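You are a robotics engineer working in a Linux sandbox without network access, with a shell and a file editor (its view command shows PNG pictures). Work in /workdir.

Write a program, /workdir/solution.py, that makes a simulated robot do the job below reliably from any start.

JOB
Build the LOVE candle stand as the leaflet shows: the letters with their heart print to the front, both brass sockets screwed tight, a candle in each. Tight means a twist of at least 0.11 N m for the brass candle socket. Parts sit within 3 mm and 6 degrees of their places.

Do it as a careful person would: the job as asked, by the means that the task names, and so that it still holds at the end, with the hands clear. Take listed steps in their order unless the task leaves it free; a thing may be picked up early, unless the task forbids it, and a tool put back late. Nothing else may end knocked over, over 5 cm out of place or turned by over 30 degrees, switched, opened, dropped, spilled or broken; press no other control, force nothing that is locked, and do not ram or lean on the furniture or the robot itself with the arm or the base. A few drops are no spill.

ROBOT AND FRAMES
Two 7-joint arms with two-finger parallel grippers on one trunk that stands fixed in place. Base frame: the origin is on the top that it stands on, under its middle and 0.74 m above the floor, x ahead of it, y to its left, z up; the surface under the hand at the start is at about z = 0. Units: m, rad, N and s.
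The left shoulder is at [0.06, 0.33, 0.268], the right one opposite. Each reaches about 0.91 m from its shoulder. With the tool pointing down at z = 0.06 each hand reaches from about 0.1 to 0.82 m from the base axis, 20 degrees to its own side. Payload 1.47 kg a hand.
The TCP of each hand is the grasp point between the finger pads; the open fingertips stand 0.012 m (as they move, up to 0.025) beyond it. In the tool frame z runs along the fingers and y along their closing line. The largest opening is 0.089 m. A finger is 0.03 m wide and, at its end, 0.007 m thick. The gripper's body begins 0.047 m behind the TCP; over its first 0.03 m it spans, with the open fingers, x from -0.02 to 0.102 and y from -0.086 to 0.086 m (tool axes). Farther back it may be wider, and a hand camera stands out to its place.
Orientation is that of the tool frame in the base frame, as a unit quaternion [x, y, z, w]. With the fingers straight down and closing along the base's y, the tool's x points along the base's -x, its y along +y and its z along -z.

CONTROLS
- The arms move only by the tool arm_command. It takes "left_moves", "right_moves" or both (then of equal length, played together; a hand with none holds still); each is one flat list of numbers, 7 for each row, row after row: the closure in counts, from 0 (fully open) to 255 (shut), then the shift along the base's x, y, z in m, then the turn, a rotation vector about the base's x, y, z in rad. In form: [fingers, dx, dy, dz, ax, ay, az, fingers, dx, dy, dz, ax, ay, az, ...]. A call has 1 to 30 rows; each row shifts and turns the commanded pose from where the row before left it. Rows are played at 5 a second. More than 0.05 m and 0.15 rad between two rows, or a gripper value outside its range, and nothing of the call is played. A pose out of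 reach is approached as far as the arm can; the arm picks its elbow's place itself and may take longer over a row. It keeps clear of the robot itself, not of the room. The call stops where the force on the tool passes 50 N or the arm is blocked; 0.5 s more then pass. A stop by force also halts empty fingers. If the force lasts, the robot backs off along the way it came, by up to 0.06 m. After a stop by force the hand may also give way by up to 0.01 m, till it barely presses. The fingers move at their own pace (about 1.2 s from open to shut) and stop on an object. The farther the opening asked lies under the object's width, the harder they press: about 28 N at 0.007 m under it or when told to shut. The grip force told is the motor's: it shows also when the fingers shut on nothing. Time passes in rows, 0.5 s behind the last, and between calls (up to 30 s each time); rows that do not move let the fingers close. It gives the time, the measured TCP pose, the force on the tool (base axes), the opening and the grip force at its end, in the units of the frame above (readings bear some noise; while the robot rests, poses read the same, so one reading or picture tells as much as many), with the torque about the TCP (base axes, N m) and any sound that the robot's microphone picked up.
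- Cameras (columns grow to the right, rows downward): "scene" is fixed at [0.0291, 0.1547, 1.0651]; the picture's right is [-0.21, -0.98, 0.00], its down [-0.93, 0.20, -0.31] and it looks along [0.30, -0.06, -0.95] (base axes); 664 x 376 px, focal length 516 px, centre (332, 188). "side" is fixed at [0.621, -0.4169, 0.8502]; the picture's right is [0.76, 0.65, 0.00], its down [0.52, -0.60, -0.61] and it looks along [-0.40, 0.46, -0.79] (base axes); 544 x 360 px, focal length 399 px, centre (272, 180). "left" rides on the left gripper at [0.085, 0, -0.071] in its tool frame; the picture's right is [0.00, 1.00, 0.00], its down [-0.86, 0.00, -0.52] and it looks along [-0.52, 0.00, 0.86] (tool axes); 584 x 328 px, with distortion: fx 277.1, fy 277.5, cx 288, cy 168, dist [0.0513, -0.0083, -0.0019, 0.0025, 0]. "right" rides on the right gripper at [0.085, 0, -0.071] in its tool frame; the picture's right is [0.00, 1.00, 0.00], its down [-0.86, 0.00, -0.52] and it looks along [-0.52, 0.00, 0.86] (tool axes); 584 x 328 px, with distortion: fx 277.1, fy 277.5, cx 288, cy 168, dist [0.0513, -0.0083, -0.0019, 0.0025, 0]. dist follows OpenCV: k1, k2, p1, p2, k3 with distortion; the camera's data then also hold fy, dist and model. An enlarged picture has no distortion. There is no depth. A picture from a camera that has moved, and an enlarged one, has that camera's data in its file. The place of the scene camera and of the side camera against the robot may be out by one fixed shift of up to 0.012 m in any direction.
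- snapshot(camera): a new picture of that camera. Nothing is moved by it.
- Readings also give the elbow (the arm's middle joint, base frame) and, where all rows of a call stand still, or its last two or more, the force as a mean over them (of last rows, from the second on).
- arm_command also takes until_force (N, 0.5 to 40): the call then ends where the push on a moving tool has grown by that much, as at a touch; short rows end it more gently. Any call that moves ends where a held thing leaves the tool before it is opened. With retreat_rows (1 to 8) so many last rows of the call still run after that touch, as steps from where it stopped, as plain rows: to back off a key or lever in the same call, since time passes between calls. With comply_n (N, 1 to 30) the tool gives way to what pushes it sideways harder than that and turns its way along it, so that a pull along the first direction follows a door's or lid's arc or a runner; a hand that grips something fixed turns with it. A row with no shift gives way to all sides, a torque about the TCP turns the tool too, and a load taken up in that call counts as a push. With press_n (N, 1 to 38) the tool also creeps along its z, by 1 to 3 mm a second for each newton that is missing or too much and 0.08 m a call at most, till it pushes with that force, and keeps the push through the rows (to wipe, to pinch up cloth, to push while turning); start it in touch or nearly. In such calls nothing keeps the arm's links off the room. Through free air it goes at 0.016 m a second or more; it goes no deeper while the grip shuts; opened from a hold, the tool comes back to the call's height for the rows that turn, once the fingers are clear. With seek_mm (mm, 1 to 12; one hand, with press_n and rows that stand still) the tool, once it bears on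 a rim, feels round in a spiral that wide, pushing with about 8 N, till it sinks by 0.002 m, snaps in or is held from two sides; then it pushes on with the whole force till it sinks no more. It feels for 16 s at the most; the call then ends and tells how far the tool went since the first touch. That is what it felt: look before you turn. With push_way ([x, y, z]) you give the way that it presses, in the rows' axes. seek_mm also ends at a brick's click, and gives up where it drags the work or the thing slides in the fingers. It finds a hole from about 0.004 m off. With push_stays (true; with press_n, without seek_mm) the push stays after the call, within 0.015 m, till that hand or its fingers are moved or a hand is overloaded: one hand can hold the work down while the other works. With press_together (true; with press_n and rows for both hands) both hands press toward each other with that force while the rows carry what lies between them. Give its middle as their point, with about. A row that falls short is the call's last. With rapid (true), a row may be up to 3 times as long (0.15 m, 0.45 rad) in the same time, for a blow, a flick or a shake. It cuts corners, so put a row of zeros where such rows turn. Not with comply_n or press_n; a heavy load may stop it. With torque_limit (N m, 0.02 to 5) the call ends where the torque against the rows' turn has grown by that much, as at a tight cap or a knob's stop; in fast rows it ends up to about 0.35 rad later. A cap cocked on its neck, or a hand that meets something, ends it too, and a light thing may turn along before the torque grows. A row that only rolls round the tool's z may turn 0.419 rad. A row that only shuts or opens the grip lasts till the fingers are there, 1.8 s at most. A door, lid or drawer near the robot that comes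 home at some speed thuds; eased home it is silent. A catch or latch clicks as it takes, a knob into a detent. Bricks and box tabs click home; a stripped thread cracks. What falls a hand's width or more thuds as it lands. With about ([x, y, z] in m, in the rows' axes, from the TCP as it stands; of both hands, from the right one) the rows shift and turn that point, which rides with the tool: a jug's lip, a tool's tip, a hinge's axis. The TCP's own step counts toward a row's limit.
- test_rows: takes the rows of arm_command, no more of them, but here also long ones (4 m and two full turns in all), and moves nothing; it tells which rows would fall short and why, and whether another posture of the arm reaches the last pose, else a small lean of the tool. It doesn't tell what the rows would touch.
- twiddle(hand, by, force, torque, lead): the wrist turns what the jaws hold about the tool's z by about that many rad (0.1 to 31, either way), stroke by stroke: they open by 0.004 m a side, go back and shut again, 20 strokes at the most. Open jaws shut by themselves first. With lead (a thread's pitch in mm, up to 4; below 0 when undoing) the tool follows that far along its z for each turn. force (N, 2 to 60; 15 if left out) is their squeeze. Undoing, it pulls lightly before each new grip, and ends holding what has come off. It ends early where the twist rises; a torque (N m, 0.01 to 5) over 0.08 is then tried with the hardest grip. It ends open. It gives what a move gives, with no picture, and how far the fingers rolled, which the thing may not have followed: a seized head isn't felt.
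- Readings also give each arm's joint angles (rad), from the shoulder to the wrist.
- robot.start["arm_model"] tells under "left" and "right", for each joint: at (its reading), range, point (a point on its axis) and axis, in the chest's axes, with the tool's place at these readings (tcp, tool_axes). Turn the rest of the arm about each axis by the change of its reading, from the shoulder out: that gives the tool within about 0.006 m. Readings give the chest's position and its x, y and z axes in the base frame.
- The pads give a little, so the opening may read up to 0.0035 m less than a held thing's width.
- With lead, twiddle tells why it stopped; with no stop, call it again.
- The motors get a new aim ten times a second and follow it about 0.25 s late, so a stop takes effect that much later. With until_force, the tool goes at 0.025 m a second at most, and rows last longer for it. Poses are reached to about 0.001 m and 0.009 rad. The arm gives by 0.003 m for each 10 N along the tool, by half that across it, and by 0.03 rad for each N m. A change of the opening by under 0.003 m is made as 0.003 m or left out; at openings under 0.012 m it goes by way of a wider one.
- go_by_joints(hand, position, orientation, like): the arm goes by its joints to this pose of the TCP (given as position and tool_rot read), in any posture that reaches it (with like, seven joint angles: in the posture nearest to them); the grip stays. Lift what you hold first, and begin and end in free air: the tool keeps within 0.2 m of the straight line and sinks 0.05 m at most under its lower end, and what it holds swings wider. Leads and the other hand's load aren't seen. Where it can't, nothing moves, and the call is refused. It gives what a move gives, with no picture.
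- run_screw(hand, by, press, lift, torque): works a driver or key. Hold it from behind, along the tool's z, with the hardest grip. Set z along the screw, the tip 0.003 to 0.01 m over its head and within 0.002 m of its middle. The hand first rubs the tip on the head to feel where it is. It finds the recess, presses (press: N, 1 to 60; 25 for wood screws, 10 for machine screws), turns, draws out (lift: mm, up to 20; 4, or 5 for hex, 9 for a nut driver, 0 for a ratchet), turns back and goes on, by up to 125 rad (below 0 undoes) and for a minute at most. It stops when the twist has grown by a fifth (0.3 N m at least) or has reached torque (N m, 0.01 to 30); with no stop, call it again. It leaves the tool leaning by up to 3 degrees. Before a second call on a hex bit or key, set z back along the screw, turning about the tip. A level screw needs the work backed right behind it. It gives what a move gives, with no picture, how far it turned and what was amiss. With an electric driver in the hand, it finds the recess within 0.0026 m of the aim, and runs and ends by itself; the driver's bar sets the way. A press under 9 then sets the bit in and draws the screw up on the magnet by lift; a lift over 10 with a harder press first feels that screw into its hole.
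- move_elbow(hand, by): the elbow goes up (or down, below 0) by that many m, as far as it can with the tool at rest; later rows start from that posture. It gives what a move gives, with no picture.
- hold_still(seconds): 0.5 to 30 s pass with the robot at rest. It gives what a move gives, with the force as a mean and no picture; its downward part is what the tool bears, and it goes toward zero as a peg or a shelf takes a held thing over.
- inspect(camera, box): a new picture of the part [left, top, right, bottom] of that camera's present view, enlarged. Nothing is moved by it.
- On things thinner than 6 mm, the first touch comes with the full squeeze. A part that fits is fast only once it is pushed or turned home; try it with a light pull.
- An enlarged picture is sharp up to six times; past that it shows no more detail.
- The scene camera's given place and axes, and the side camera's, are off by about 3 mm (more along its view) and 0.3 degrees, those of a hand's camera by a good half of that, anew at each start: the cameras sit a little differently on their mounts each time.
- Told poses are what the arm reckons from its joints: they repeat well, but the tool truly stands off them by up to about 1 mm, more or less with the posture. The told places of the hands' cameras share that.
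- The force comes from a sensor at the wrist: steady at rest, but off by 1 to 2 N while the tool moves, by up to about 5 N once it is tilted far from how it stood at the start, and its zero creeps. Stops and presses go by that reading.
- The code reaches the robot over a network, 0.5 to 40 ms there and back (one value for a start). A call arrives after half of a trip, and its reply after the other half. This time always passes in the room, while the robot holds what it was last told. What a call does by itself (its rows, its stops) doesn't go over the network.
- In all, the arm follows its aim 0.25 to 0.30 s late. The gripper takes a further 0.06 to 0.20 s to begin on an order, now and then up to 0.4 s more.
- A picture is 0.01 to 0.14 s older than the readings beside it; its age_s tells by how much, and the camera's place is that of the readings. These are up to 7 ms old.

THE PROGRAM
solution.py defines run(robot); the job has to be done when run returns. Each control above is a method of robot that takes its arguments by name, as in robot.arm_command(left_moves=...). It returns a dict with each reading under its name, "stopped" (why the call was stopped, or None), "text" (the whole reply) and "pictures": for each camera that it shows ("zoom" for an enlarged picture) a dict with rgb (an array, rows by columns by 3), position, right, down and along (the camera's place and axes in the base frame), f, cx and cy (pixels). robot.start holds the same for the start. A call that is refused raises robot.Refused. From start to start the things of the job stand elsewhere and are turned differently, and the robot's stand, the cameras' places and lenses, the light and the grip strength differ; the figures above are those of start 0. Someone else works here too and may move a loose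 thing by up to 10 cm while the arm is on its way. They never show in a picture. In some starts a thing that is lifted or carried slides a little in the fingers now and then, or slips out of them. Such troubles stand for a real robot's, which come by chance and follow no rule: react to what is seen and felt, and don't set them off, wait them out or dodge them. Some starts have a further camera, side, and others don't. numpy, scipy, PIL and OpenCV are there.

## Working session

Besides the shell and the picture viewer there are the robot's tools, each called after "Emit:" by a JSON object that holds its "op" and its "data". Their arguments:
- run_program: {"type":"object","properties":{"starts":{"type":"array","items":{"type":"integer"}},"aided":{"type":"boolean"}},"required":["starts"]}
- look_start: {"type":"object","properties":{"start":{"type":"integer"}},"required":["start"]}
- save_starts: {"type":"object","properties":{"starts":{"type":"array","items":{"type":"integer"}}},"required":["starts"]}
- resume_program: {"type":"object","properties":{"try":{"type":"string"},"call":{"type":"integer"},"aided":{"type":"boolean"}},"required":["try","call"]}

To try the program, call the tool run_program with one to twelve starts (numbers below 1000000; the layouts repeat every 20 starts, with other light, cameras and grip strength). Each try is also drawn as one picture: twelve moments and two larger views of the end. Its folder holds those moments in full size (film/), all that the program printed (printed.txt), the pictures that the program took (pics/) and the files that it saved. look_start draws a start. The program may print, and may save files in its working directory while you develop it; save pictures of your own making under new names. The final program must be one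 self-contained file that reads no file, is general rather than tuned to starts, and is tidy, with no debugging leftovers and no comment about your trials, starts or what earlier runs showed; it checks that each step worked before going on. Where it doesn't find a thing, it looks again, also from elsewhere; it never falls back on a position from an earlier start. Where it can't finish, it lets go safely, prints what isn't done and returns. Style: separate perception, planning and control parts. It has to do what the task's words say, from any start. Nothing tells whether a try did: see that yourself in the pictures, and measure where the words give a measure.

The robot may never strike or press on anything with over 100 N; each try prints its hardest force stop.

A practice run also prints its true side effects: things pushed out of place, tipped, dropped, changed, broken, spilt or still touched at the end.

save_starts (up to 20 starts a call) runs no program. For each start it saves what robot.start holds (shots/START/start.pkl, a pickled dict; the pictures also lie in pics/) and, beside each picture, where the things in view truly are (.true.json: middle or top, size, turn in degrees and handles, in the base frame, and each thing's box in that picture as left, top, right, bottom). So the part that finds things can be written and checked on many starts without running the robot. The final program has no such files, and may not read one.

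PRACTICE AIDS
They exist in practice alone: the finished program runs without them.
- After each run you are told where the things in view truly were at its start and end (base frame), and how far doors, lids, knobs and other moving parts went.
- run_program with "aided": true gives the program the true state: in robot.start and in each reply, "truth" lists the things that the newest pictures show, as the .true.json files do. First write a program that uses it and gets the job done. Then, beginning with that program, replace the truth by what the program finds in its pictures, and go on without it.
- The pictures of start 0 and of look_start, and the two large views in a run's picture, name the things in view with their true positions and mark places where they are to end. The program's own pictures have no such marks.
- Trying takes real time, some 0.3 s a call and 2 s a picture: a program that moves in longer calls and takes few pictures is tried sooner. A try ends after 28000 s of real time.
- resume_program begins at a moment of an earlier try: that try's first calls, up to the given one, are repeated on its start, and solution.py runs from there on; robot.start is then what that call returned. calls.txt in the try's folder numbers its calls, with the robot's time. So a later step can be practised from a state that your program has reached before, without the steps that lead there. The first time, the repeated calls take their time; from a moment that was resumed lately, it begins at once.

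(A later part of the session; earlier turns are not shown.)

```bash
cd /workdir && cat src/c_vision.py src/d_finder.py
```

```text
# =============================================================================
# Perception: pictures, and fitting shapes to them
# =============================================================================

class View:
    """One picture with its camera model. Blockers are (shape, pose) pairs that may hide things."""

    def __init__(self, picture, mount_error=np.eye(4), blockers=()):
        self.rgb = np.asarray(picture["rgb"])
        axes = np.column_stack([picture[k] for k in ("right", "down", "along")])
        self.told = frame(Rotation.from_matrix(axes).as_matrix(), picture["position"])
        self.pose = self.told @ mount_error
        self.focal = np.array([picture["f"], picture.get("fy", picture["f"])])
        self.centre = np.array([picture["cx"], picture["cy"]]) - 0.5
        self.distortion = picture.get("dist")
        self.size = np.array(self.rgb.shape[1::-1])
        self.blockers = list(blockers)
        self.smooth = cv2.GaussianBlur(np.sqrt(self.rgb.astype(np.float32) * 255), (0, 0), 1.0)

    def project(self, points):
        local = (np.asarray(points) - self.pose[:3, 3]) @ self.pose[:3, :3]
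        depth = np.maximum(local[..., 2], 1e-3)
        x, y = np.clip(local[..., 0] / depth, -2, 2), np.clip(local[..., 1] / depth, -2, 2)
        if self.distortion is not None:
            k1, k2, p1, p2, k3 = self.distortion
            r = x * x + y * y
            gain = 1 + r * (k1 + r * (k2 + r * k3))
            x, y = (x * gain + 2 * p1 * x * y + p2 * (r + 2 * x * x),
                    y * gain + 2 * p2 * x * y + p1 * (r + 2 * y * y))
        return np.stack([x, y], axis=-1) * self.focal + self.centre

    def covers(self, pixels, border=2):
        return np.all((pixels >= border) & (pixels <= self.size - 1 - border), axis=-1)

    def pixels_per_metre(self, point):
        return self.focal[0] / np.linalg.norm(point - self.pose[:3, 3])

    def unblocked(self, points, blockers=(), margin=1.0 * MM):
        free = self.covers(self.project(points))
        for shape, pose in self.blockers + list(blockers):
            back = inverse(pose)
            free &= ~shape.hides(carry(back, self.pose[:3, 3]), carry(back, points), margin)
        return free


def sample(image, pixels):
    """The image's values at a two-dimensional array of pixel places."""
    return cv2.remap(image, pixels.astype(np.float32), None, cv2.INTER_LINEAR, borderMode=cv2.BORDER_REPLICATE)


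def visible_edges(view, shape, pose, blockers=()):
    """The shape's edge points that the view shows, and the way that each edge runs in the picture."""
    points, tangents = shape.contour(carry(inverse(pose), view.pose[:3, 3]))
    shown = view.unblocked(carry(pose, points), blockers)
    points, ahead = points[shown], points[shown] + 1e-4 * tangents[shown]
    return points, unit(view.project(carry(pose, ahead)) - view.project(carry(pose, points)))


class EdgeMatches:
    """A shape's visible edge points in one view, each paired with the nearest strong edge there."""

    def __init__(self, view, shape, pose, reach, blockers=()):
        self.points, along = visible_edges(view, shape, pose, blockers)
        self.view, self.scale = view, view.pixels_per_metre(carry(pose, shape.middle))
        self.normals, self.targets = along[:, ::-1] * (-1, 1), view.project(carry(pose, self.points))
        self.found = np.zeros(0, bool)
        if len(self.points):
            offsets, self.found = self._search(self.targets, along, max(2.0, reach * self.scale))
            self.targets = self.targets + offsets[:, None] * self.normals

    def _search(self, pixels, along, reach):
        steps = np.arange(-np.ceil(reach) - 1.5, np.ceil(reach) + 1.6, 0.5)
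        across = pixels[:, None] + steps[None, :, None] * self.normals[:, None]
        profile = sum(sample(self.view.smooth, across + k * along[:, None]) for k in (-1.5, 0, 1.5)) / 3
        strength = np.linalg.norm(profile[:, 4:] - profile[:, :-4], axis=2)
        before, here, after = strength[:, :-2], strength[:, 1:-1], strength[:, 2:]
        steps = steps[3:-3]
        peaks = (here >= before) & (here > after) & (here > 4.0) & self.view.covers(across[:, 3:-3], 1)
        merit = peaks * np.sqrt(np.minimum(here, 60)) * np.exp(-0.5 * (steps / reach) ** 2)
        best = (np.arange(len(pixels)), merit.argmax(axis=1))
        bend = np.minimum(before[best] - 2 * here[best] + after[best], -1e-6)
        return steps[best[1]] + 0.25 * (before[best] - after[best]) / bend, merit[best] > 0

    def misses(self, pose):
        """How far, in pixels, each point lies beside its edge with the shape at that pose."""
        return ((self.view.project(carry(pose, self.points)) - self.targets) * self.normals).sum(axis=1)

    def supported(self, pose):
        return self.found & (np.abs(self.misses(pose)) < max(0.9, 0.3 * MM * self.scale))


def solve(misses, start, spread, softness):
    """Robust least squares. Each unknown is held near zero by its spread; a spread of 0 fixes it."""
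    values, free = np.array(start, float), np.flatnonzero(spread)
    spread = np.asarray(spread, float)[free]
    miss = misses(values)
    slopes = np.column_stack([(misses(values + 1e-6 * np.eye(len(values))[k]) - miss) / 1e-6 for k in free])
    step = np.zeros(len(free))
    for _ in range(8):
        weight = 1 / (1 + ((miss + slopes @ step) / softness) ** 2) / (1.0 + softness) ** 2
        step = -np.linalg.solve(slopes.T @ (weight[:, None] * slopes) + np.diag(spread ** -2),
                                slopes.T @ (weight * miss) + values[free] / spread ** 2)
    values[free] += step
    return values


def narrowing(reach):
    """The search widths of a fit's rounds."""
    return list(np.geomspace(reach, 0.5 * MM, 6)) + [0.5 * MM]


def softness_of(matches, reach):
    return np.concatenate([np.full(m.found.sum(), max(0.5, 0.25 * reach * m.scale)) for m in matches])


class Thing:
    """A shape at a pose."""

    def __init__(self, shape, pose):
        self.shape, self.pose = shape, pose

    def __iter__(self):
        return iter((self.shape, self.pose))

    @property
    def middle(self):
        return carry(self.pose, self.shape.middle)

    @property
    def top(self):
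        return carry(self.pose, self.shape.corners)[:, 2].max()


class Sighting(Thing):
    """A thing as it was seen, with the share of its visible edges that the pictures bear out."""

    def __init__(self, shape, pose, views, blockers=()):
        super().__init__(shape, pose)
        supported = np.concatenate([EdgeMatches(v, shape, pose, 0.5 * MM, blockers).supported(pose) for v in views])
        self.support = supported.sum() / max(len(supported), 30)


def fit(views, shape, guess, spread, reach=3 * MM, blockers=(), pivot=None):
    """Moves a shape onto its edges. Spread: how far it may shift and turn along the pivot's axes."""
    pivot = guess if pivot is None else pivot
    rest = inverse(pivot) @ guess

    def pose_for(step):
        return pivot @ nudge(step) @ rest

    step = np.zeros(6)
    for width in narrowing(reach):
        matches = [EdgeMatches(v, shape, pose_for(step), width, blockers) for v in views]
        if sum(m.found.sum() for m in matches) < 8:
            break
        step = solve(lambda s: np.concatenate([m.misses(pose_for(s))[m.found] for m in matches]),
                     step, spread, softness_of(matches, width))
    return Sighting(shape, pose_for(step), views, blockers)


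def calibrate(views, stand, blockers=()):
    """How a hand's camera truly sits on its mount, from views of the stand at several wrist turns."""
    def pose_for(values):
        for view in views:
            view.pose = view.told @ nudge(values[6:])
        return stand @ nudge(values[:6])

    def misses(values):
        pose = pose_for(values)
        return np.concatenate([m.misses(pose)[m.found] for m in matches])

    values = np.zeros(12)
    spread = [0.02, 0.02, 0.05 * MM, 0.001, 0.001, 0.1] + [1.5 * MM] * 3 + [0.004] * 3
    for width in narrowing(5 * MM) + [0.5 * MM]:
        matches = [EdgeMatches(v, STAND, pose_for(values), width, blockers) for v in views]
        values = solve(misses, values, spread, softness_of(matches, width))
    return nudge(values[6:]), Sighting(STAND, pose_for(values), views, blockers)


# =============================================================================
# Perception: finding things whose place is not known
# =============================================================================

def ramp(value, zero, one):
    return np.clip((value - zero) / (one - zero), 0, 1)


def likeness(view, colour, blockers=()):
    """How much each pixel looks like that colour, from -1 to 1; 0 where a blocker is in the way."""
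    red, green, blue = np.moveaxis(np.log(cv2.GaussianBlur(view.rgb.astype(np.float32), (0, 0), 1.0) + 6), 2, 0)
    warm, yellow = red - green, green - blue
    grey = (np.abs(warm) + np.abs(yellow) < 0.4) & (green > 4.0)
    if grey.mean() > 0.1:
        warm, yellow = warm - np.median(warm[grey]), yellow - np.median(yellow[grey])
    bright = green - np.median(green)
    tests = {
        "red": [(warm - yellow, 0.0, 0.5)],
        "brass": [(yellow, 0.45, 0.85), (warm - yellow, 0.1, -0.1)],
        "wood": [(warm, 0.08, 0.17), (warm, 0.5, 0.35), (yellow, 0.15, 0.27), (yellow, 0.7, 0.5)],
        "ivory": [(warm, 0.19, 0.13), (yellow, 0.04, 0.13), (bright, -0.9, -0.5)],
        "white": [(bright, 0.15, 0.5), (yellow, 0.25, 0.12)],
        "paper": [(bright, 0.0, 0.35), (yellow, 0.25, 0.12)],
    }[colour]
    alike = (2 * np.min([ramp(*test) for test in tests], axis=0) - 1).astype(np.float32)
    for shape, pose in view.blockers + [thing for thing in blockers if thing.shape not in BOARDS + (STAND,)]:
        for solid in shape.solids:
            cv2.fillConvexPoly(alike, cv2.convexHull(view.project(carry(pose, solid.corners)).astype(np.int32)), 0)
    return alike


def edge_field(view):
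    """Each pixel's edge strength, 0 to 1, as a vector at twice the angle of the edge's normal."""
    gx, gy = (cv2.Sobel(view.smooth, cv2.CV_32F, *order) / 8 for order in ((1, 0), (0, 1)))
    field = np.dstack([(gx * gx - gy * gy).sum(axis=2), (2 * gx * gy).sum(axis=2)])
    return field / ((gx * gx + gy * gy).sum(axis=2, keepdims=True) + 25)


def spread_over(shape, rest, places):
    """The resting pose with the shape's middle moved to each place, given as (x, y, yaw)."""
    poses = np.tile(np.eye(4), (len(places), 1, 1))
    poses[:, :2, 3] = places[:, :2]
    poses[:, :3, :3] = Rotation.from_rotvec(np.outer(places[:, 2], UP)).as_matrix()
    return poses @ shift(*-carry(rest, shape.middle)[:2]) @ rest


def read(view, image, poses, points):
    """A picture-sized image's values at the points, for each of the poses; 0 outside the picture."""
    pixels = view.project(points @ poses[:, :3, :3].transpose(0, 2, 1) + poses[:, None, :3, 3])
    return cv2.remap(image, pixels.astype(np.float32), None, cv2.INTER_LINEAR)


class Matcher:
    """Scores many poses of one shape at once, by its colour and by its edges."""

    def __init__(self, views, shape, blockers=()):
        self.views, self.shape, self.blockers = views, shape, blockers
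        self.colours = [likeness(view, shape.colour, blockers) for view in views]
        self.fields = [edge_field(view) for view in views]

    def colour(self, poses, points):
        return np.mean([read(v, alike, poses, points) for v, alike in zip(self.views, self.colours)], axis=0)

    def colour_score(self, poses):
        core, halo = self.shape.probes
        return self.colour(poses, core).mean(axis=1) - 0.7 * self.colour(poses, halo).mean(axis=1)

    def edge_score(self, poses, blur):
        """For poses that all lie near the first."""
        scores, count = np.zeros(len(poses)), 30
        for view, field in zip(self.views, self.fields):
            points, along = visible_edges(view, self.shape, poses[0], self.blockers)
            points, (tx, ty) = points[::2], along[::2].T
            if len(points):
                sigma = max(0.7, blur * view.pixels_per_metre(carry(poses[0], self.shape.middle)))
                found = read(view, cv2.GaussianBlur(field, (0, 0), sigma), poses, points) * max(1.0, sigma / 1.6)
                scores += np.tanh(found[..., 0] * (ty * ty - tx * tx) - found[..., 1] * 2 * tx * ty).sum(axis=1)
                count += len(points)
        return scores / count

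    def settle(self, pose, play, pivot):
        """Improves a pose by trying random steps of dwindling size. Play: their size along the pivot's axes."""
        tries, step = np.random.default_rng(0).normal(size=(400, 6)), np.zeros(6)
        tries[0] = 0
        for scale in (1.0, 0.7, 0.35, 0.15):
            steps = step + scale * tries * play
            poses = pivot @ nudge(steps) @ inverse(pivot) @ pose
            best = np.argmax(self.edge_score(poses, 0.3 * scale * max(play[:3])) + 0.3 * self.colour_score(poses))
            step = steps[best]
        return poses[best]

    def likely_places(self, rest, area, step, count):
        """The few most likely (x, y, yaw) of the shape at rest in an area, by its colour."""
        cells = np.array(list(itertools.product(*(np.arange(*side, step) for side in area), [0.0])))
        touched = [self.colour(spread_over(self.shape, rest, part), self.shape.probes[0]).max(axis=1) > 0.1
                   for part in np.array_split(cells, len(cells) // 20000 + 1)]
        cells = cells[np.concatenate(touched)][:30000]
        if not len(cells):
            return
        turns = 1 if self.shape.walls and abs(rest[2, 2]) > 0.99 else 9 if self.shape in BOARDS else 36
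        layers = [cells + (0, 0, yaw) for yaw in np.arange(turns) * np.pi / 18]
        places = np.vstack(layers)
        scores = np.concatenate([self.colour_score(spread_over(self.shape, rest, layer)) for layer in layers])
        for _ in range(count):
            if scores.max() > 0.1:
                place = places[scores.argmax()]
                near = np.linalg.norm(places[:, :2] - place[:2], axis=1) < 6 * step
                scores[near & (np.abs(wrap(places[:, 2] - place[2])) < 0.6)] = 0
                yield place


def search(views, shape, rests, area, blockers=(), count=6, rocking=0.0):
    """Sightings of a shape at rest in an area, the best first. Rocking allows it some tilt, in rad."""
    matcher, sightings = Matcher(views, shape, blockers), []
    step = max(3 * MM, shape.radius / 14)
    play = [1.6 * step, 1.6 * step, rocking * shape.radius / 2, rocking, rocking, min(0.25, 0.01 / shape.radius)]
    spread = [0.01, 0.01, rocking * shape.radius, rocking, rocking, 0.1]
    for rest in rests:
        for place in matcher.likely_places(rest, area, step, count):
            pose = spread_over(shape, rest, place[None])[0]
            pivot = shift(*carry(pose, shape.middle))
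            sightings.append(fit(views, shape, matcher.settle(pose, play, pivot), spread, 2.5 * MM, blockers, pivot))
    return sorted(sightings, key=lambda s: -s.support)


def track(views, thing, spread, play, blockers, pivot):
    """Fits a thing at its known pose; if that does not convince, tries as far off as its play allows."""
    shape, pose = thing
    reach = np.clip(max(spread[:3]), 2 * MM, 4 * MM)
    seen = fit(views, shape, pose, spread, reach, blockers, pivot)
    if seen.support < 0.85:
        guess = Matcher(views, shape, blockers).settle(pose, play, pivot)
        other = fit(views, shape, guess, np.maximum(spread, np.divide(play, 3)), 2 * MM, blockers, pivot)
        seen = other if other.support > seen.support + 0.1 else seen
    return seen


def overlap(a, b):
    """Whether two things, each with a shape and a pose, take up the same room."""
    if np.linalg.norm(a.middle - b.middle) > a.shape.radius + b.shape.radius:
        return False
    inside = [np.min([s.distance(carry(inverse(q.pose) @ p.pose, p.shape.probes[0])) for s in q.shape.solids], axis=0)
              for p, q in ((a, b), (b, a))]
    return max(np.mean(depth < 0) for depth in inside) > 0.25


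def identify(views, shapes, rests_of, area, known, least, rocking=0.0):
    """Finds as many of the listed shapes as it can, the clearest first and no two in one place."""
    wanted, found = list(shapes), []
    sightings = [seen for shape in dict.fromkeys(wanted)
                 for seen in search(views, shape, rests_of(shape), area, known, rocking=rocking)]
    while sightings:
        best = max(sightings, key=lambda s: s.support)
        if best.support < least:
            break
        if not any(overlap(best, thing) for thing in known):
            found.append(best)
            wanted.remove(best.shape)
        sightings = [Sighting(s.shape, s.pose, views, list(known) + found)
                     for s in sightings if s.shape in wanted and not overlap(s, best)]
    return found


def print_faces_front(views, letter, pose, blockers=()):
    """Whether the hearts are on the side that the pose takes for the front; None if no view tells."""
    spots = np.array(list(itertools.product(np.arange(-25, 26, 2) * MM, [0], np.arange(3, 71, 2) * MM)))
    spots = spots[np.min([s.distance(spots) for s in letter.solids], axis=0) < -2.5 * MM]
    spots = spots[(letter.name != "O") | (np.hypot(spots[:, 0], spots[:, 2] - 39 * MM) > 20 * MM)]
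    votes = 0.0
    for view in views:
        toward = unit(carry(inverse(pose), view.pose[:3, 3]) - letter.middle)[1]
        face = carry(pose, spots + (0, np.sign(toward) * LETTER_THICKNESS / 2, 0))
        face = face[view.unblocked(face, blockers, 2 * MM)]
        if abs(toward) > 0.2 and len(face) > 0.4 * len(spots):
            green = np.log(sample(view.smooth, view.project(face)[None])[0, :, 1] + 1)
            printed = np.mean(green > np.percentile(green, 40) + 0.25) > 0.07
            votes += -toward if printed else toward
    return None if abs(votes) < 0.2 else votes > 0


# =============================================================================
# Perception: what is known of the table
# =============================================================================

class Scene:
    """The things seen so far. Parts on the stand are kept by their seats, and go where the stand goes."""

    def __init__(self):
        self.stand, self.fixtures, self.loose, self.filled = None, [], [], []

    def seat_pose(self, seat):
        return self.stand.pose @ seat.pose

    def things(self, without=()):
        mounted = [Thing(seat.shape, self.seat_pose(seat)) for seat in self.filled]
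        everything = [self.stand] * (self.stand is not None) + self.fixtures + self.loose + mounted
        return [thing for thing in everything if not any(thing is other for other in without)]

    def boards(self):
        return [thing for thing in self.fixtures if thing.shape in BOARDS]

    def missing(self):
        """The shapes of the parts that are neither in their seats nor known to lie about."""
        shapes = [seat.shape for seat in SEATS if seat not in self.filled]
        for part in self.loose:
            shapes.remove(part.shape)
        return shapes

    def is_in(self, seat, part):
        """Whether the part has entered this seat."""
        offset = inverse(self.seat_pose(seat)) @ part.pose
        return (part.shape is seat.shape and gap(offset, np.eye(4)) < 3 * MM
                and offset[2, 3] < seat.entry - 1.5 * MM and tilt_of(offset) < 0.09)
```

```bash
cd /workdir && cat src/e_planning.py src/g_control.py
```

```text
# =============================================================================
# Planning: arm postures
# =============================================================================

class Kinematics:
    """One arm's joints, from the model that the robot gives of itself."""

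    LIMIT_MARGINS = np.array([0.3, 0.3, 0.3, 0.3, 0.3, 0.3, 0.45])

    def __init__(self, model, chest):
        self.rest = np.array(model["at"])
        self.low, self.high = np.array(model["range"]).T
        self.points = carry(chest, model["point"])
        self.axes = unit(np.array(model["axis"]) @ chest[:3, :3].T)
        axes = Rotation.from_matrix(np.array(model["tool_axes"]).T).as_matrix()
        self.tool = chest @ frame(axes, model["tcp"])
        self.shoulder = self.points[0]
        self.outward = np.sign(self.shoulder[1])
        # There may be a wall beside the robot: the elbow keeps near its shoulder, or within where it stood at first.
        self.elbow_room = max(abs(self.shoulder[1]) + 0.05, self.outward * self.points[3, 1])

    def forward(self, joints):
        """The tool's pose, and each joint's place and axis."""
        chain, points, axes = np.eye(4), [], []
        for point, axis, angle in zip(self.points, self.axes, joints - self.rest):
            points.append(carry(chain, point))
            axes.append(chain[:3, :3] @ axis)
            spin = cv2.Rodrigues(axis * angle)[0]
            chain = chain @ frame(spin, point - spin @ point)
        return chain @ self.tool, np.array(points), np.array(axes)

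    def strain(self, joints, tool, seed):
        """What a posture lacks: the tool off its pose, joints near their ends, the elbow far out or in."""
        reached, points, _ = self.forward(joints)
        twist = cv2.Rodrigues(reached[:3, :3] @ tool[:3, :3].T)[0].ravel()
        near_end = np.maximum(0, 1 - np.minimum(joints - self.low, self.high - joints) / self.LIMIT_MARGINS)
        out = self.outward * points[3, 1]
        return np.r_[(reached[:3, 3] - tool[:3, 3]) / MM, 300 * twist, 2 * near_end,
                     max(0, out - abs(self.shoulder[1]) - 0.015) / 0.025, max(0, 0.18 - out) / 0.05,
                     0.5 * joints[2], 0.05 * (joints - seed)]

    def posture(self, tool, seed=None):
        """Joint angles that hold the tool at its pose, near the seed if there is one, and their cost."""
        seeds = [seed] if seed is not None else self._seeds(tool)
        fits = [least_squares(self.strain, np.clip(s, self.low + 0.01, self.high - 0.01), args=(tool, s),
                              bounds=(self.low, self.high), max_nfev=40, ftol=1e-3) for s in seeds]
        best = min(fits, key=lambda f: f.cost)
        return best.x, best.cost

    def _seeds(self, tool):
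        bearing = self.bearing(tool)
        for swing in (0.8, -0.8):
            joints = np.array([self.axes[0][2] * bearing, -0.5, swing, 2.4, 0.0, 1.2, 0.0])
            joints[6] = wrap(self.wrist_sense * (heading_of(tool) - heading_of(self.forward(joints)[0])))
            yield joints

    def trace(self, joints, poses):
        """Follows the poses with the least motion, as the arm does.

        Gives the joints at the end, and how far the elbow went beyond its room; 1 m if the tool fell behind.
        """
        excess = 0.0
        for pose in poses:
            for _ in range(3):
                tool, points, axes = self.forward(joints)
                slopes = np.vstack([np.cross(axes, tool[:3, 3] - points).T, axes.T])
                miss = np.r_[pose[:3, 3] - tool[:3, 3], rotvec(pose @ inverse(tool))]
                joints = np.clip(joints + np.linalg.lstsq(slopes, miss, rcond=0.003)[0], self.low, self.high)
            excess = max(excess, self.outward * points[3, 1] - self.elbow_room, float(np.linalg.norm(miss) > 0.03))
        return joints, excess

    @property
    def wrist_sense(self):
        """+1 if the last joint turns a tool that points down anticlockwise, else -1."""
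        return -np.sign(self.axes[6] @ self.tool[:3, 2])

    def bearing(self, tool):
        return np.arctan2(*(tool[:2, 3] - self.shoulder[:2])[::-1])

    def spin_between(self, tool, joints, goal, goal_joints):
        """The yaw from one pose to the next, the way round that the wrist's range allows."""
        about = self.wrist_sense * (goal_joints[6] - joints[6]) + self.bearing(goal) - self.bearing(tool)
        return about + wrap(heading_of(goal) - heading_of(tool) - about)


# =============================================================================
# Planning: paths that keep clear
# =============================================================================

Crossing = collections.namedtuple("Crossing", "posture excess poses")


def between(start, goal, spin=None, stride=0.04):
    """Poses along a straight move, each within a row's reach of the last; spin is its yaw."""
    spin = wrap(heading_of(goal) - heading_of(start)) if spin is None else spin
    lean = rotvec(turn(z=-spin) @ goal @ inverse(start))
    way = goal[:3, 3] - start[:3, 3]
    count = int(max(np.linalg.norm(way) / stride, (abs(spin) + np.linalg.norm(lean)) / 0.14)) + 1
    return [frame((turn(z=t * spin) @ turn(*t * lean) @ start)[:3, :3], start[:3, 3] + t * way)
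            for t in np.arange(1, count + 1) / count]


class Obstacles:
    """The table, the robot's own columns and the things on the table, as points to keep away from."""

    def __init__(self, things, columns):
        things = list(things) + [(COLUMN, shift(*place[:2])) for place in columns]
        self.points = np.vstack([carry(pose, shape.skin) for shape, pose in things])

    def clearance(self, tools, opening, load=None, floor=0.0):
        """The least room, up to 3 cm, around the hand and its load over these poses.

        A load is a thing posed in the tool frame. Whatever lies under the floor height is left out.
        """
        bodies = [Thing(make_hand(round(opening / MM)), np.eye(4))] + ([load] if load else [])
        points, least = self.points[self.points[:, 2] >= floor], 0.03
        for tool, (shape, offset) in itertools.product(tools, bodies):
            if not floor:
                least = min(least, carry(tool @ offset, shape.corners)[:, 2].min())
            local = carry(inverse(tool @ offset), points)
            local = local[np.linalg.norm(local - shape.middle, axis=1) < shape.radius + 0.03]
            for solid in shape.solids:
                low, high = solid.corners.min(axis=0) - 0.03, solid.corners.max(axis=0) + 0.03
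                least = solid.distance(local[np.all((local > low) & (local < high), axis=1)]).min(initial=least)
        return least

    def passage(self, poses, opening, load, lowest):
        """The poses, brought to the lowest height of the TCP at which the hand clears everything."""
        for height in np.arange(lowest, max(lowest, 0.34) + 0.01, 0.015):
            level = [at_height(pose, height) for pose in poses]
            if self.clearance(level, opening, load) > 0.016:
                break
        return level


def crossing(kinematics, obstacles, start, joints, goal, opening, load):
    """A level way from over start to over goal, and the posture to set out in.

    A loaded hand crosses as low as it can, in the posture it has. An empty one crosses high, in the posture
    that leads to the best one at the goal. The way bends away from the robot if the elbow would swing out.
    """
    goal_joints = kinematics.posture(goal)[0]
    spin = kinematics.spin_between(start, joints, goal, goal_joints)
    free = load is None and gap(start, goal) > 0.05
    lowest, ways = max(start[2, 3], goal[2, 3], 0.22 * free), []
    for leaving, arriving in ((0.0, 0.0), (0.3, 0.0), (0.0, 0.3), (0.38, 0.0), (0.38, 0.38)):
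        out, back = (shift(x=max(0.0, x - pose[0, 3])) @ pose for x, pose in ((leaving, start), (arriving, goal)))
        poses = between(start, out, stride=0.03) + between(out, back, spin, 0.03) + between(back, goal, stride=0.03)
        poses = obstacles.passage([start] + poses, opening, load, lowest)
        if free:
            ways.append(Crossing(*kinematics.trace(goal_joints, between(goal, poses[-1]) + poses[::-1]), poses))
        ways.append(Crossing(None, kinematics.trace(joints, between(start, poses[0]) + poses)[1], poses))
        if min(way.excess for way in ways) < 5 * MM:
            break
    return min(ways, key=lambda way: round(way.excess, 2))


def viewpoints(kinematics, mount, obstacles, point, distance, swings):
    """Tool poses that aim the hand's camera at a point from several sides, as far as they can be taken."""
    for swing in swings:
        tool = pointing_down(kinematics.bearing(shift(*point)) + np.pi + swing)
        camera = tool @ mount
        tool = shift(*(point - distance * camera[:3, 2] - camera[:3, 3])) @ tool
        if obstacles.clearance([tool], FULL_OPENING) > 0.025 and kinematics.posture(tool)[1] < 1.0:
            yield tool


# =============================================================================
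# Planning: how to take a part, and how to turn it
# =============================================================================

Grasp = collections.namedtuple("Grasp", "tool width cost")
Transfer = collections.namedtuple("Transfer", "cost grasp source target")
JAW_ROOM = 20 * MM
SOCKET_GRASP = Grasp(shift(z=32 * MM) @ pointing_down(0), 2 * SOCKET_RADIUS, 0.0)


def grasps_of(shape):
    """Ways to hold an upright part: the tool's pose in the part's frame, and the width between the pads."""
    if shape is SOCKET:
        return [SOCKET_GRASP]
    if shape is CANDLE:
        return [Grasp(shift(z=85 * MM) @ pointing_down(0), 2 * CANDLE_RADIUS, 0.0)]
    middle = -8 * MM if shape.name == "L" else 0.0
    return [Grasp(shift(middle, 0, 40 * MM + 0.01 * pitch) @ pointing_down(yaw) @ turn(y=pitch),
                  LETTER_THICKNESS, 0.4 * pitch) for pitch in (0.0, 0.25, 0.5) for yaw in (np.pi, 0.0)]


def alike(shape, pose):
    """The poses that are the same to a part: a round one may be turned about its axis."""
    return [pose @ turn(z=yaw) for yaw in np.arange(24 if shape.walls else 1) * np.pi / 12]


def hand_cost(kinematics, obstacles, tool, opening):
    """How awkward it is to come down to this pose with the jaws open; infinite if it cannot be done."""
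    way = [raised(tool, height) for height in (0.0, 0.02, 0.045, 0.07)]
    if obstacles.clearance(way, opening) < 1 * MM:
        return np.inf
    joints, cost = kinematics.posture(tool)
    tight = ramp(obstacles.clearance(way, opening, floor=0.04), 0.02, 0.0)
    return cost + 0.02 * joints[6] ** 2 + tight if cost < 4.0 else np.inf


def handiest(kinematics, obstacles, poses, grasp):
    """Of the part's poses, the one at which this grasp is least awkward, after its cost."""
    costs = [hand_cost(kinematics, obstacles, pose @ grasp.tool, grasp.width + JAW_ROOM) for pose in poses]
    return min(zip(costs, poses), key=lambda option: option[0], default=(np.inf, None))


def plan_transfer(kinematics, obstacles, part, targets, grasps):
    """The best way for one arm to take a part and bring it to one of the target poses."""
    best = Transfer(np.inf, None, None, None)
    for grasp in grasps:
        if grasp.cost >= best.cost:
            continue
        taking, source = handiest(kinematics, obstacles, alike(*part), grasp)
        if grasp.cost + taking >= best.cost:
            continue
        leaving, target = handiest(kinematics, obstacles, targets, grasp)
        cost = grasp.cost + taking + leaving
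        if cost < best.cost:
            start, goal = source @ grasp.tool, target @ grasp.tool
            way = crossing(kinematics, obstacles, raised(start, 0.025), kinematics.posture(start)[0],
                           raised(goal, 0.045), grasp.width, Thing(part.shape, inverse(grasp.tool)))
            best = min(best, Transfer(cost + 30 * way.excess, grasp, source, target), key=lambda t: t.cost)
    return best


def screwing_arc(kinematics, obstacles, position):
    """The heading at which a clockwise stroke about a position starts, and how far it may turn."""
    step, opening = np.pi / 12, SOCKET_GRASP.width + JAW_ROOM
    headings = kinematics.bearing(shift(*position)) + np.pi + np.arange(9, -10, -1) * step
    clear = [obstacles.clearance([shift(*position) @ pointing_down(h)], opening, floor=0.04) > 8 * MM for h in headings]
    for steps in range(15, 3, -1):
        starts = [k for k in range(len(headings) - steps) if all(clear[k:k + steps + 1])]
        if starts:
            return headings[starts[len(starts) // 2]], steps * step
    return None


# =============================================================================
# Control: one arm with its gripper and camera
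# =============================================================================

class Setback(Exception):
    """A step did not go as planned."""


class Arm:
    """Moves one hand and takes its pictures. The readings are shared between both arms."""

    MAX_ROWS = 30

    def __init__(self, robot, readings, side):
        self.robot, self.readings, self.side = robot, readings, side
        chest = frame(np.array(readings["chest axes"]).T, readings["chest position"])
        self.kinematics = Kinematics(readings["arm_model"][side], chest)
        self.outward = self.kinematics.outward
        self.aim, self.closure, self.load = self.tool, 0.0, None
        self.mount_error, self.calibrated = np.eye(4), False
        wide = View(readings["pictures"][side])
        self.mount, self.wide = inverse(self.tool) @ wide.told, wide

    def _reading(self, name):
        return np.array(self.readings[f"{self.side}_{name}"])

    @property
    def tool(self):
        return frame(Rotation.from_quat(self._reading("tool_rot")).as_matrix(), self._reading("position"))

    @property
    def joints(self):
        return self._reading("joint angles")

    @property
    def elbow(self):
        return self._reading("elbow")

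    @property
    def opening(self):
        return float(self._reading("width"))

    @property
    def force(self):
        return self._reading("ft_force")

    @property
    def twist(self):
        return self._reading("torque")[2]

    @property
    def held(self):
        """The load as a thing in the base frame."""
        return Thing(self.load.shape, self.tool @ self.load.pose)

    def _note(self, reply):
        self.readings.update({k: v for k, v in reply.items() if k != "pictures"})
        return reply["stopped"]

    def _rows(self, start, poses):
        steps = [np.r_[self.closure, b[:3, 3] - a[:3, 3], rotvec(b @ inverse(a))]
                 for a, b in zip([start] + poses, poses)]
        return {f"{self.side}_moves": np.concatenate(steps).tolist()}

    def follow(self, poses, **options):
        """Plays a row for each pose, and tells why it stopped, if it did.

        The joints settle a little off their aim, so the aim is only drawn toward the reading.
        """
        for k in range(0, len(poses), self.MAX_ROWS):
            part = poses[k:k + self.MAX_ROWS]
            stopped = self._note(self.robot.arm_command(**self._rows(self.aim, part), **options))
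            lag = inverse(part[-1]) @ self.tool
            if stopped or np.linalg.norm(lag[:3, 3]) > 2 * MM or np.linalg.norm(rotvec(lag)) > 0.03:
                self.aim = self.tool
            else:
                self.aim = midway(part[-1], self.tool, 0.3)
            if stopped:
                return stopped
        return None

    def move(self, *goals, stride=0.04):
        """Goes straight from goal to goal, or raises a Setback."""
        legs = zip((self.aim,) + goals, goals)
        stopped = self.follow([pose for leg in legs for pose in between(*leg, stride=stride)] + [goals[-1]])
        miss = inverse(goals[-1]) @ self.tool
        if stopped or np.linalg.norm(miss[:3, 3]) > 5 * MM or np.linalg.norm(rotvec(miss)) > 0.05:
            raise Setback(f"the {self.side} hand did not get there: {stopped or 'out of reach'}")

    def rest(self, rows=2, **options):
        return self.follow([self.aim] * rows, **options)

    def set_opening(self, opening):
        self.closure = float(np.clip(255 * (1 - opening / FULL_OPENING), 0, 255))
        self.rest(1)

    def adopt(self, joints):
        """Swings the elbow to a posture's side, the tool ending where it is."""
        goal = self.aim
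        if np.linalg.norm(self.kinematics.forward(joints)[1][3] - self.elbow) < 0.03:
            return
        try:
            self._note(self.robot.go_by_joints(
                hand=self.side, position=goal[:3, 3].tolist(),
                orientation=Rotation.from_matrix(goal[:3, :3]).as_quat().tolist(), like=joints.tolist()))
        except self.robot.Refused:
            return
        self.aim = self.tool

    def look(self, point=None, radius=None):
        """The hand camera's whole picture, or the part of it around a point, enlarged."""
        if point is None:
            picture = self.robot.snapshot(camera=self.side)["pictures"][self.side]
        else:
            self.wide.pose = self.tool @ self.mount @ self.mount_error
            size = self.wide.size
            share = np.clip(2 * radius * self.wide.pixels_per_metre(point) / size[1], 0.2, 0.95)
            corner = np.clip(self.wide.project(point) - share * size / 2, 0, (1 - share) * size)
            box = [int(v) for v in np.r_[corner, corner + share * size]]
            picture = self.robot.inspect(camera=self.side, box=box)["pictures"]["zoom"]
        return View(picture, self.mount_error, [(make_hand(round(self.opening / MM), False), self.tool)])
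```

```bash
cd /workdir && cat src/h_skills.py
```

```text
# =============================================================================
# Control: travelling, taking, putting in and screwing
# =============================================================================

TIGHT = 0.16
ON_TABLE = np.array([3 * MM, 3 * MM, 0, 0, 0, 0.03])
IN_FINGERS = np.array([0.5 * MM, 0.7 * MM, 0.7 * MM, 0.012, 0.008, 0.012])
SLID_IN_FINGERS = np.array([4 * MM, 0.5 * MM, 6 * MM, 0.02, 0.15, 0.02])
IN_SEAT = np.array([0.7 * MM, 0.7 * MM, 0.7 * MM, 0.02, 0.02, 0.02])


class Hand(Arm):
    """An arm that works on the things of a scene."""

    def __init__(self, robot, readings, side, scene):
        super().__init__(robot, readings, side)
        self.scene = scene
        self.columns = [(0, 0)] + [self.kinematics.shoulder[:2] * (1, k) for k in (1, -1)]

    def obstacles(self, without=()):
        return Obstacles(self.scene.things(without), self.columns)

    def cross(self, goal):
        """Up, and across to over the goal."""
        way = crossing(self.kinematics, self.obstacles(), self.aim, self.joints, goal, self.opening, self.load)
        if way.posture is not None:
            self.move(way.poses[0])
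            self.adopt(way.posture)
        self.move(*way.poses)

    def travel(self, goal):
        self.cross(goal)
        if self.aim[2, 3] > goal[2, 3] + 2 * MM:
            self.move(goal, stride=0.025)

    def feel_down(self, goal, force=5, stride=4 * MM):
        """Goes to the goal slowly, and tells whether something stopped it."""
        return self.follow(between(self.aim, goal, stride=stride), until_force=force) is not None

    def align(self, offset, goal):
        """Corrects the hand's level place and its turn till a frame that rides with the tool is over the goal."""
        for _ in range(4):
            pose = self.tool @ offset
            if gap(pose, goal) < 0.35 * MM and np.linalg.norm(rotvec(goal @ inverse(pose))) < 0.012:
                return
            self.aim = midway(self.tool, self.aim, 0.5)
            self.move(at_height(goal, pose[2, 3]) @ inverse(offset))

    def refit(self, thing, views, spread, least=0.5):
        """Updates a thing's pose from new views, if they show it about where it was."""
        blockers = self.scene.things([thing]) + ([self.held] if self.load else [])
        seen = track(views, thing, spread, 3 * spread, blockers, shift(*thing.pose[:3, 3]))
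        if seen.support < least:
            raise Setback(f"the {thing.shape.name} is not where it was")
        thing.pose = seen.pose

    def refit_load(self, view=None):
        """Updates how the part sits in the fingers. Of a letter or candle, this camera shows only the sideways place."""
        held, blockers = self.held, [thing for thing in self.scene.things() if thing.shape not in BOARDS]
        views = [view or self.look(held.middle, 1.2 * held.shape.radius)]
        if held.shape is SOCKET:
            seen = track(views, held, IN_FINGERS, SLID_IN_FINGERS, blockers, self.tool)
            if seen.support < 0.5:
                raise Setback("the socket has shifted in the fingers")
        else:
            seen = fit(views, *held, IN_FINGERS * (0, 1, 0, 0.5, 0, 0.5), 1.5 * MM, blockers, self.tool)
        self.load.pose = inverse(self.tool) @ seen.pose

    def grip(self, part, width):
        self.set_opening(0.0)
        if abs(self.opening - width) > 4 * MM:
            self.set_opening(width + JAW_ROOM)
            raise Setback(f"the fingers missed the {part.shape.name}")
        self.load = Thing(part.shape, inverse(self.tool) @ part.pose)

    def take(self, part, grasp):
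        """Comes down around a part, looking at it again on the way, and grips it."""
        def tool_over(room):
            return at_height(part.pose @ grasp.tool, part.top + room)

        spread = ON_TABLE * (1, 1, 0, 0, 0, not part.shape.walls)
        self.set_opening(grasp.width + JAW_ROOM)
        self.cross(tool_over(0.04))
        self.refit(part, [self.look(part.middle, part.shape.radius + 0.04)], spread)
        self.move(at_height(tool_over(0), self.aim[2, 3]), tool_over(0.04), stride=0.025)
        above = self.look(part.middle, 1.3 * part.shape.radius)
        self.refit(part, [above], spread)
        self.move(tool_over(0.04))
        if self.feel_down(part.pose @ grasp.tool):
            raise Setback(f"the fingers met something beside the {part.shape.name}")
        self.refit(part, [above, self.look(part.middle, part.shape.radius)], spread / 4)
        self.align(np.eye(4), part.pose @ grasp.tool)
        self.grip(part, grasp.width)
        self.scene.loose.remove(part)
        self.refit_load()

    def lift(self):
        self.move(raised(self.aim, 0.025), stride=6 * MM)

    def carry_to(self, seat, turned):
        """Brings the load to just over its seat; a round part is turned as given."""
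        def tool_at(height):
            return raised(self.scene.seat_pose(seat) @ turned, height) @ inverse(self.load.pose)

        obstacles = self.obstacles()
        height = next((h for h in np.arange(seat.entry + 0.035, 0.15, 0.01)
                       if obstacles.clearance([tool_at(h)], self.opening, self.load) > 0.02), 0.15)
        self.cross(tool_at(height))
        self.refit_load()
        self.refit(self.scene.stand, [self.look()], ON_TABLE, 0.7)
        self.move(at_height(tool_at(height), self.aim[2, 3]), tool_at(height), stride=0.02)
        if self.feel_down(tool_at(seat.entry + 6 * MM)):
            raise Setback(f"the {seat.name} met something above its seat")

    def put_in(self, seat, turned):
        """Lines the load up with its seat and lowers it; a socket only as far as its thread."""
        bottom = THREAD_LENGTH if seat.shape is SOCKET else 0.0
        for dx, dy in ((0, 0), (0, 0), (1, 0), (-1, 0), (0, 1), (0, -1), (2, 0), (-2, 0)):
            view = self.look(self.scene.seat_pose(seat)[:3, 3], 0.055)
            self.refit_load(None if seat.shape is CANDLE else view)
            self.refit(self.scene.stand, [view], ON_TABLE / 5)
            goal = shift(*self.tool[:3, :3] @ (dx * MM, 0.7 * dy * MM, 0) * (1, 1, 0)) @ self.scene.seat_pose(seat)
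            self.align(self.load.pose, goal @ turned)
            self.feel_down(raised(self.aim, goal[2, 3] + bottom - 3 * MM - self.held.pose[2, 3]), stride=1.5 * MM)
            height = self.held.pose[2, 3] - goal[2, 3]
            if height < bottom + 1.5 * MM:
                return
            self.move(raised(self.tool, seat.entry + 4 * MM - height), stride=5 * MM)
        raise Setback(f"the {seat.name} does not go in")

    def release(self, room=0.8 * JAW_ROOM):
        part, self.load = self.held, None
        self.set_opening(self.opening + room)
        return part

    def let_go(self):
        """Opens the fingers and draws them off the part."""
        part = self.release()
        self.move(raised(self.aim, max(0.02, part.top + 0.04 - self.aim[2, 3])), stride=0.01)
        return part

    def check_seat(self, seat):
        """Looks down at a seat whose part has just been let go."""
        part = Thing(seat.shape, self.scene.seat_pose(seat))
        self.refit(part, [self.look(part.middle, part.shape.radius)], IN_SEAT)
        if not self.scene.is_in(seat, part):
            raise Setback(f"the {seat.name} does not sit in its seat")

    def roll(self, angle, axis, way=(0, 0, 0), **options):
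        """Turns the hand about an upright axis through a pose, and shifts it meanwhile."""
        count = int(abs(angle) / 0.27) + 1
        about = shift(*axis[:3, 3])
        return self.follow([shift(*t * np.array(way)) @ about @ turn(z=t * angle) @ inverse(about) @ self.aim
                            for t in np.arange(1, count + 1) / count], **options)

    def steady_twist(self):
        readings = []
        for _ in range(3):
            self.rest(1)
            readings.append(self.twist)
        return np.mean(readings)

    def follow_stand(self, seat, socket):
        """Finds the stand again by the socket on it: it creeps while that is turned."""
        stand, view = self.scene.stand, self.look(socket.middle, 0.06)
        socket.pose = shift(*socket.pose[:3, 3])
        self.refit(socket, [view], np.array([1.5 * MM, 1.5 * MM, 0.5 * MM, 0, 0, 0]))
        stand.pose = shift(*(socket.pose - self.scene.seat_pose(seat))[:2, 3]) @ stand.pose
        stand.pose = fit([view], STAND, stand.pose, (0.3 * MM, 0.3 * MM, 0, 0, 0, 0.03), 2 * MM,
                         [socket] + self.scene.things([stand]), shift(*socket.pose[:3, 3])).pose

    def regrip(self, seat, heading):
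        """Opens, turns back to the heading, centres the hand on the socket and grips again."""
        socket = self.release(12 * MM)
        self.roll((heading - heading_of(self.aim) + 0.5) % (2 * np.pi) - 0.5, socket.pose)
        self.follow_stand(seat, socket)
        tool = placed(*socket.pose[:3, 3], heading) @ SOCKET_GRASP.tool
        self.move(tool)
        self.align(np.eye(4), tool)
        self.grip(socket, SOCKET_GRASP.width)

    def tighten(self, idle):
        """Turns on in small steps while reading the twist, and tells whether it is tight."""
        twists = []
        for _ in range(12):
            self.roll(-0.035, self.held.pose)
            twists.append(self.steady_twist() - idle)
            if len(twists) > 1 and np.mean(twists[-2:]) >= TIGHT:
                return True
        return False

    def screw(self, seat, heading, arc):
        """Turns the socket that stands on its thread, stroke by stroke, till it is tight."""
        stroke, home = arc - 0.3, self.held.pose
        for _ in range(int((THREAD_LENGTH / THREAD_PITCH + 3) * 2 * np.pi / stroke)):
            idle = self.steady_twist()
            way = np.r_[np.clip((home - self.held.pose)[:2, 3], -2 * MM, 2 * MM), -THREAD_PITCH * stroke / (2 * np.pi)]
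            if self.roll(-stroke, self.held.pose, way, torque_limit=0.1) and self.tighten(idle):
                break
            self.regrip(seat, heading)
        else:
            raise Setback(f"the {seat.name} does not get tight")
        socket = self.let_go()
        self.follow_stand(seat, socket)
        if socket.pose[2, 3] > STAND_TOP + 2 * MM:
            raise Setback(f"the {seat.name} has stuck on its thread")
```

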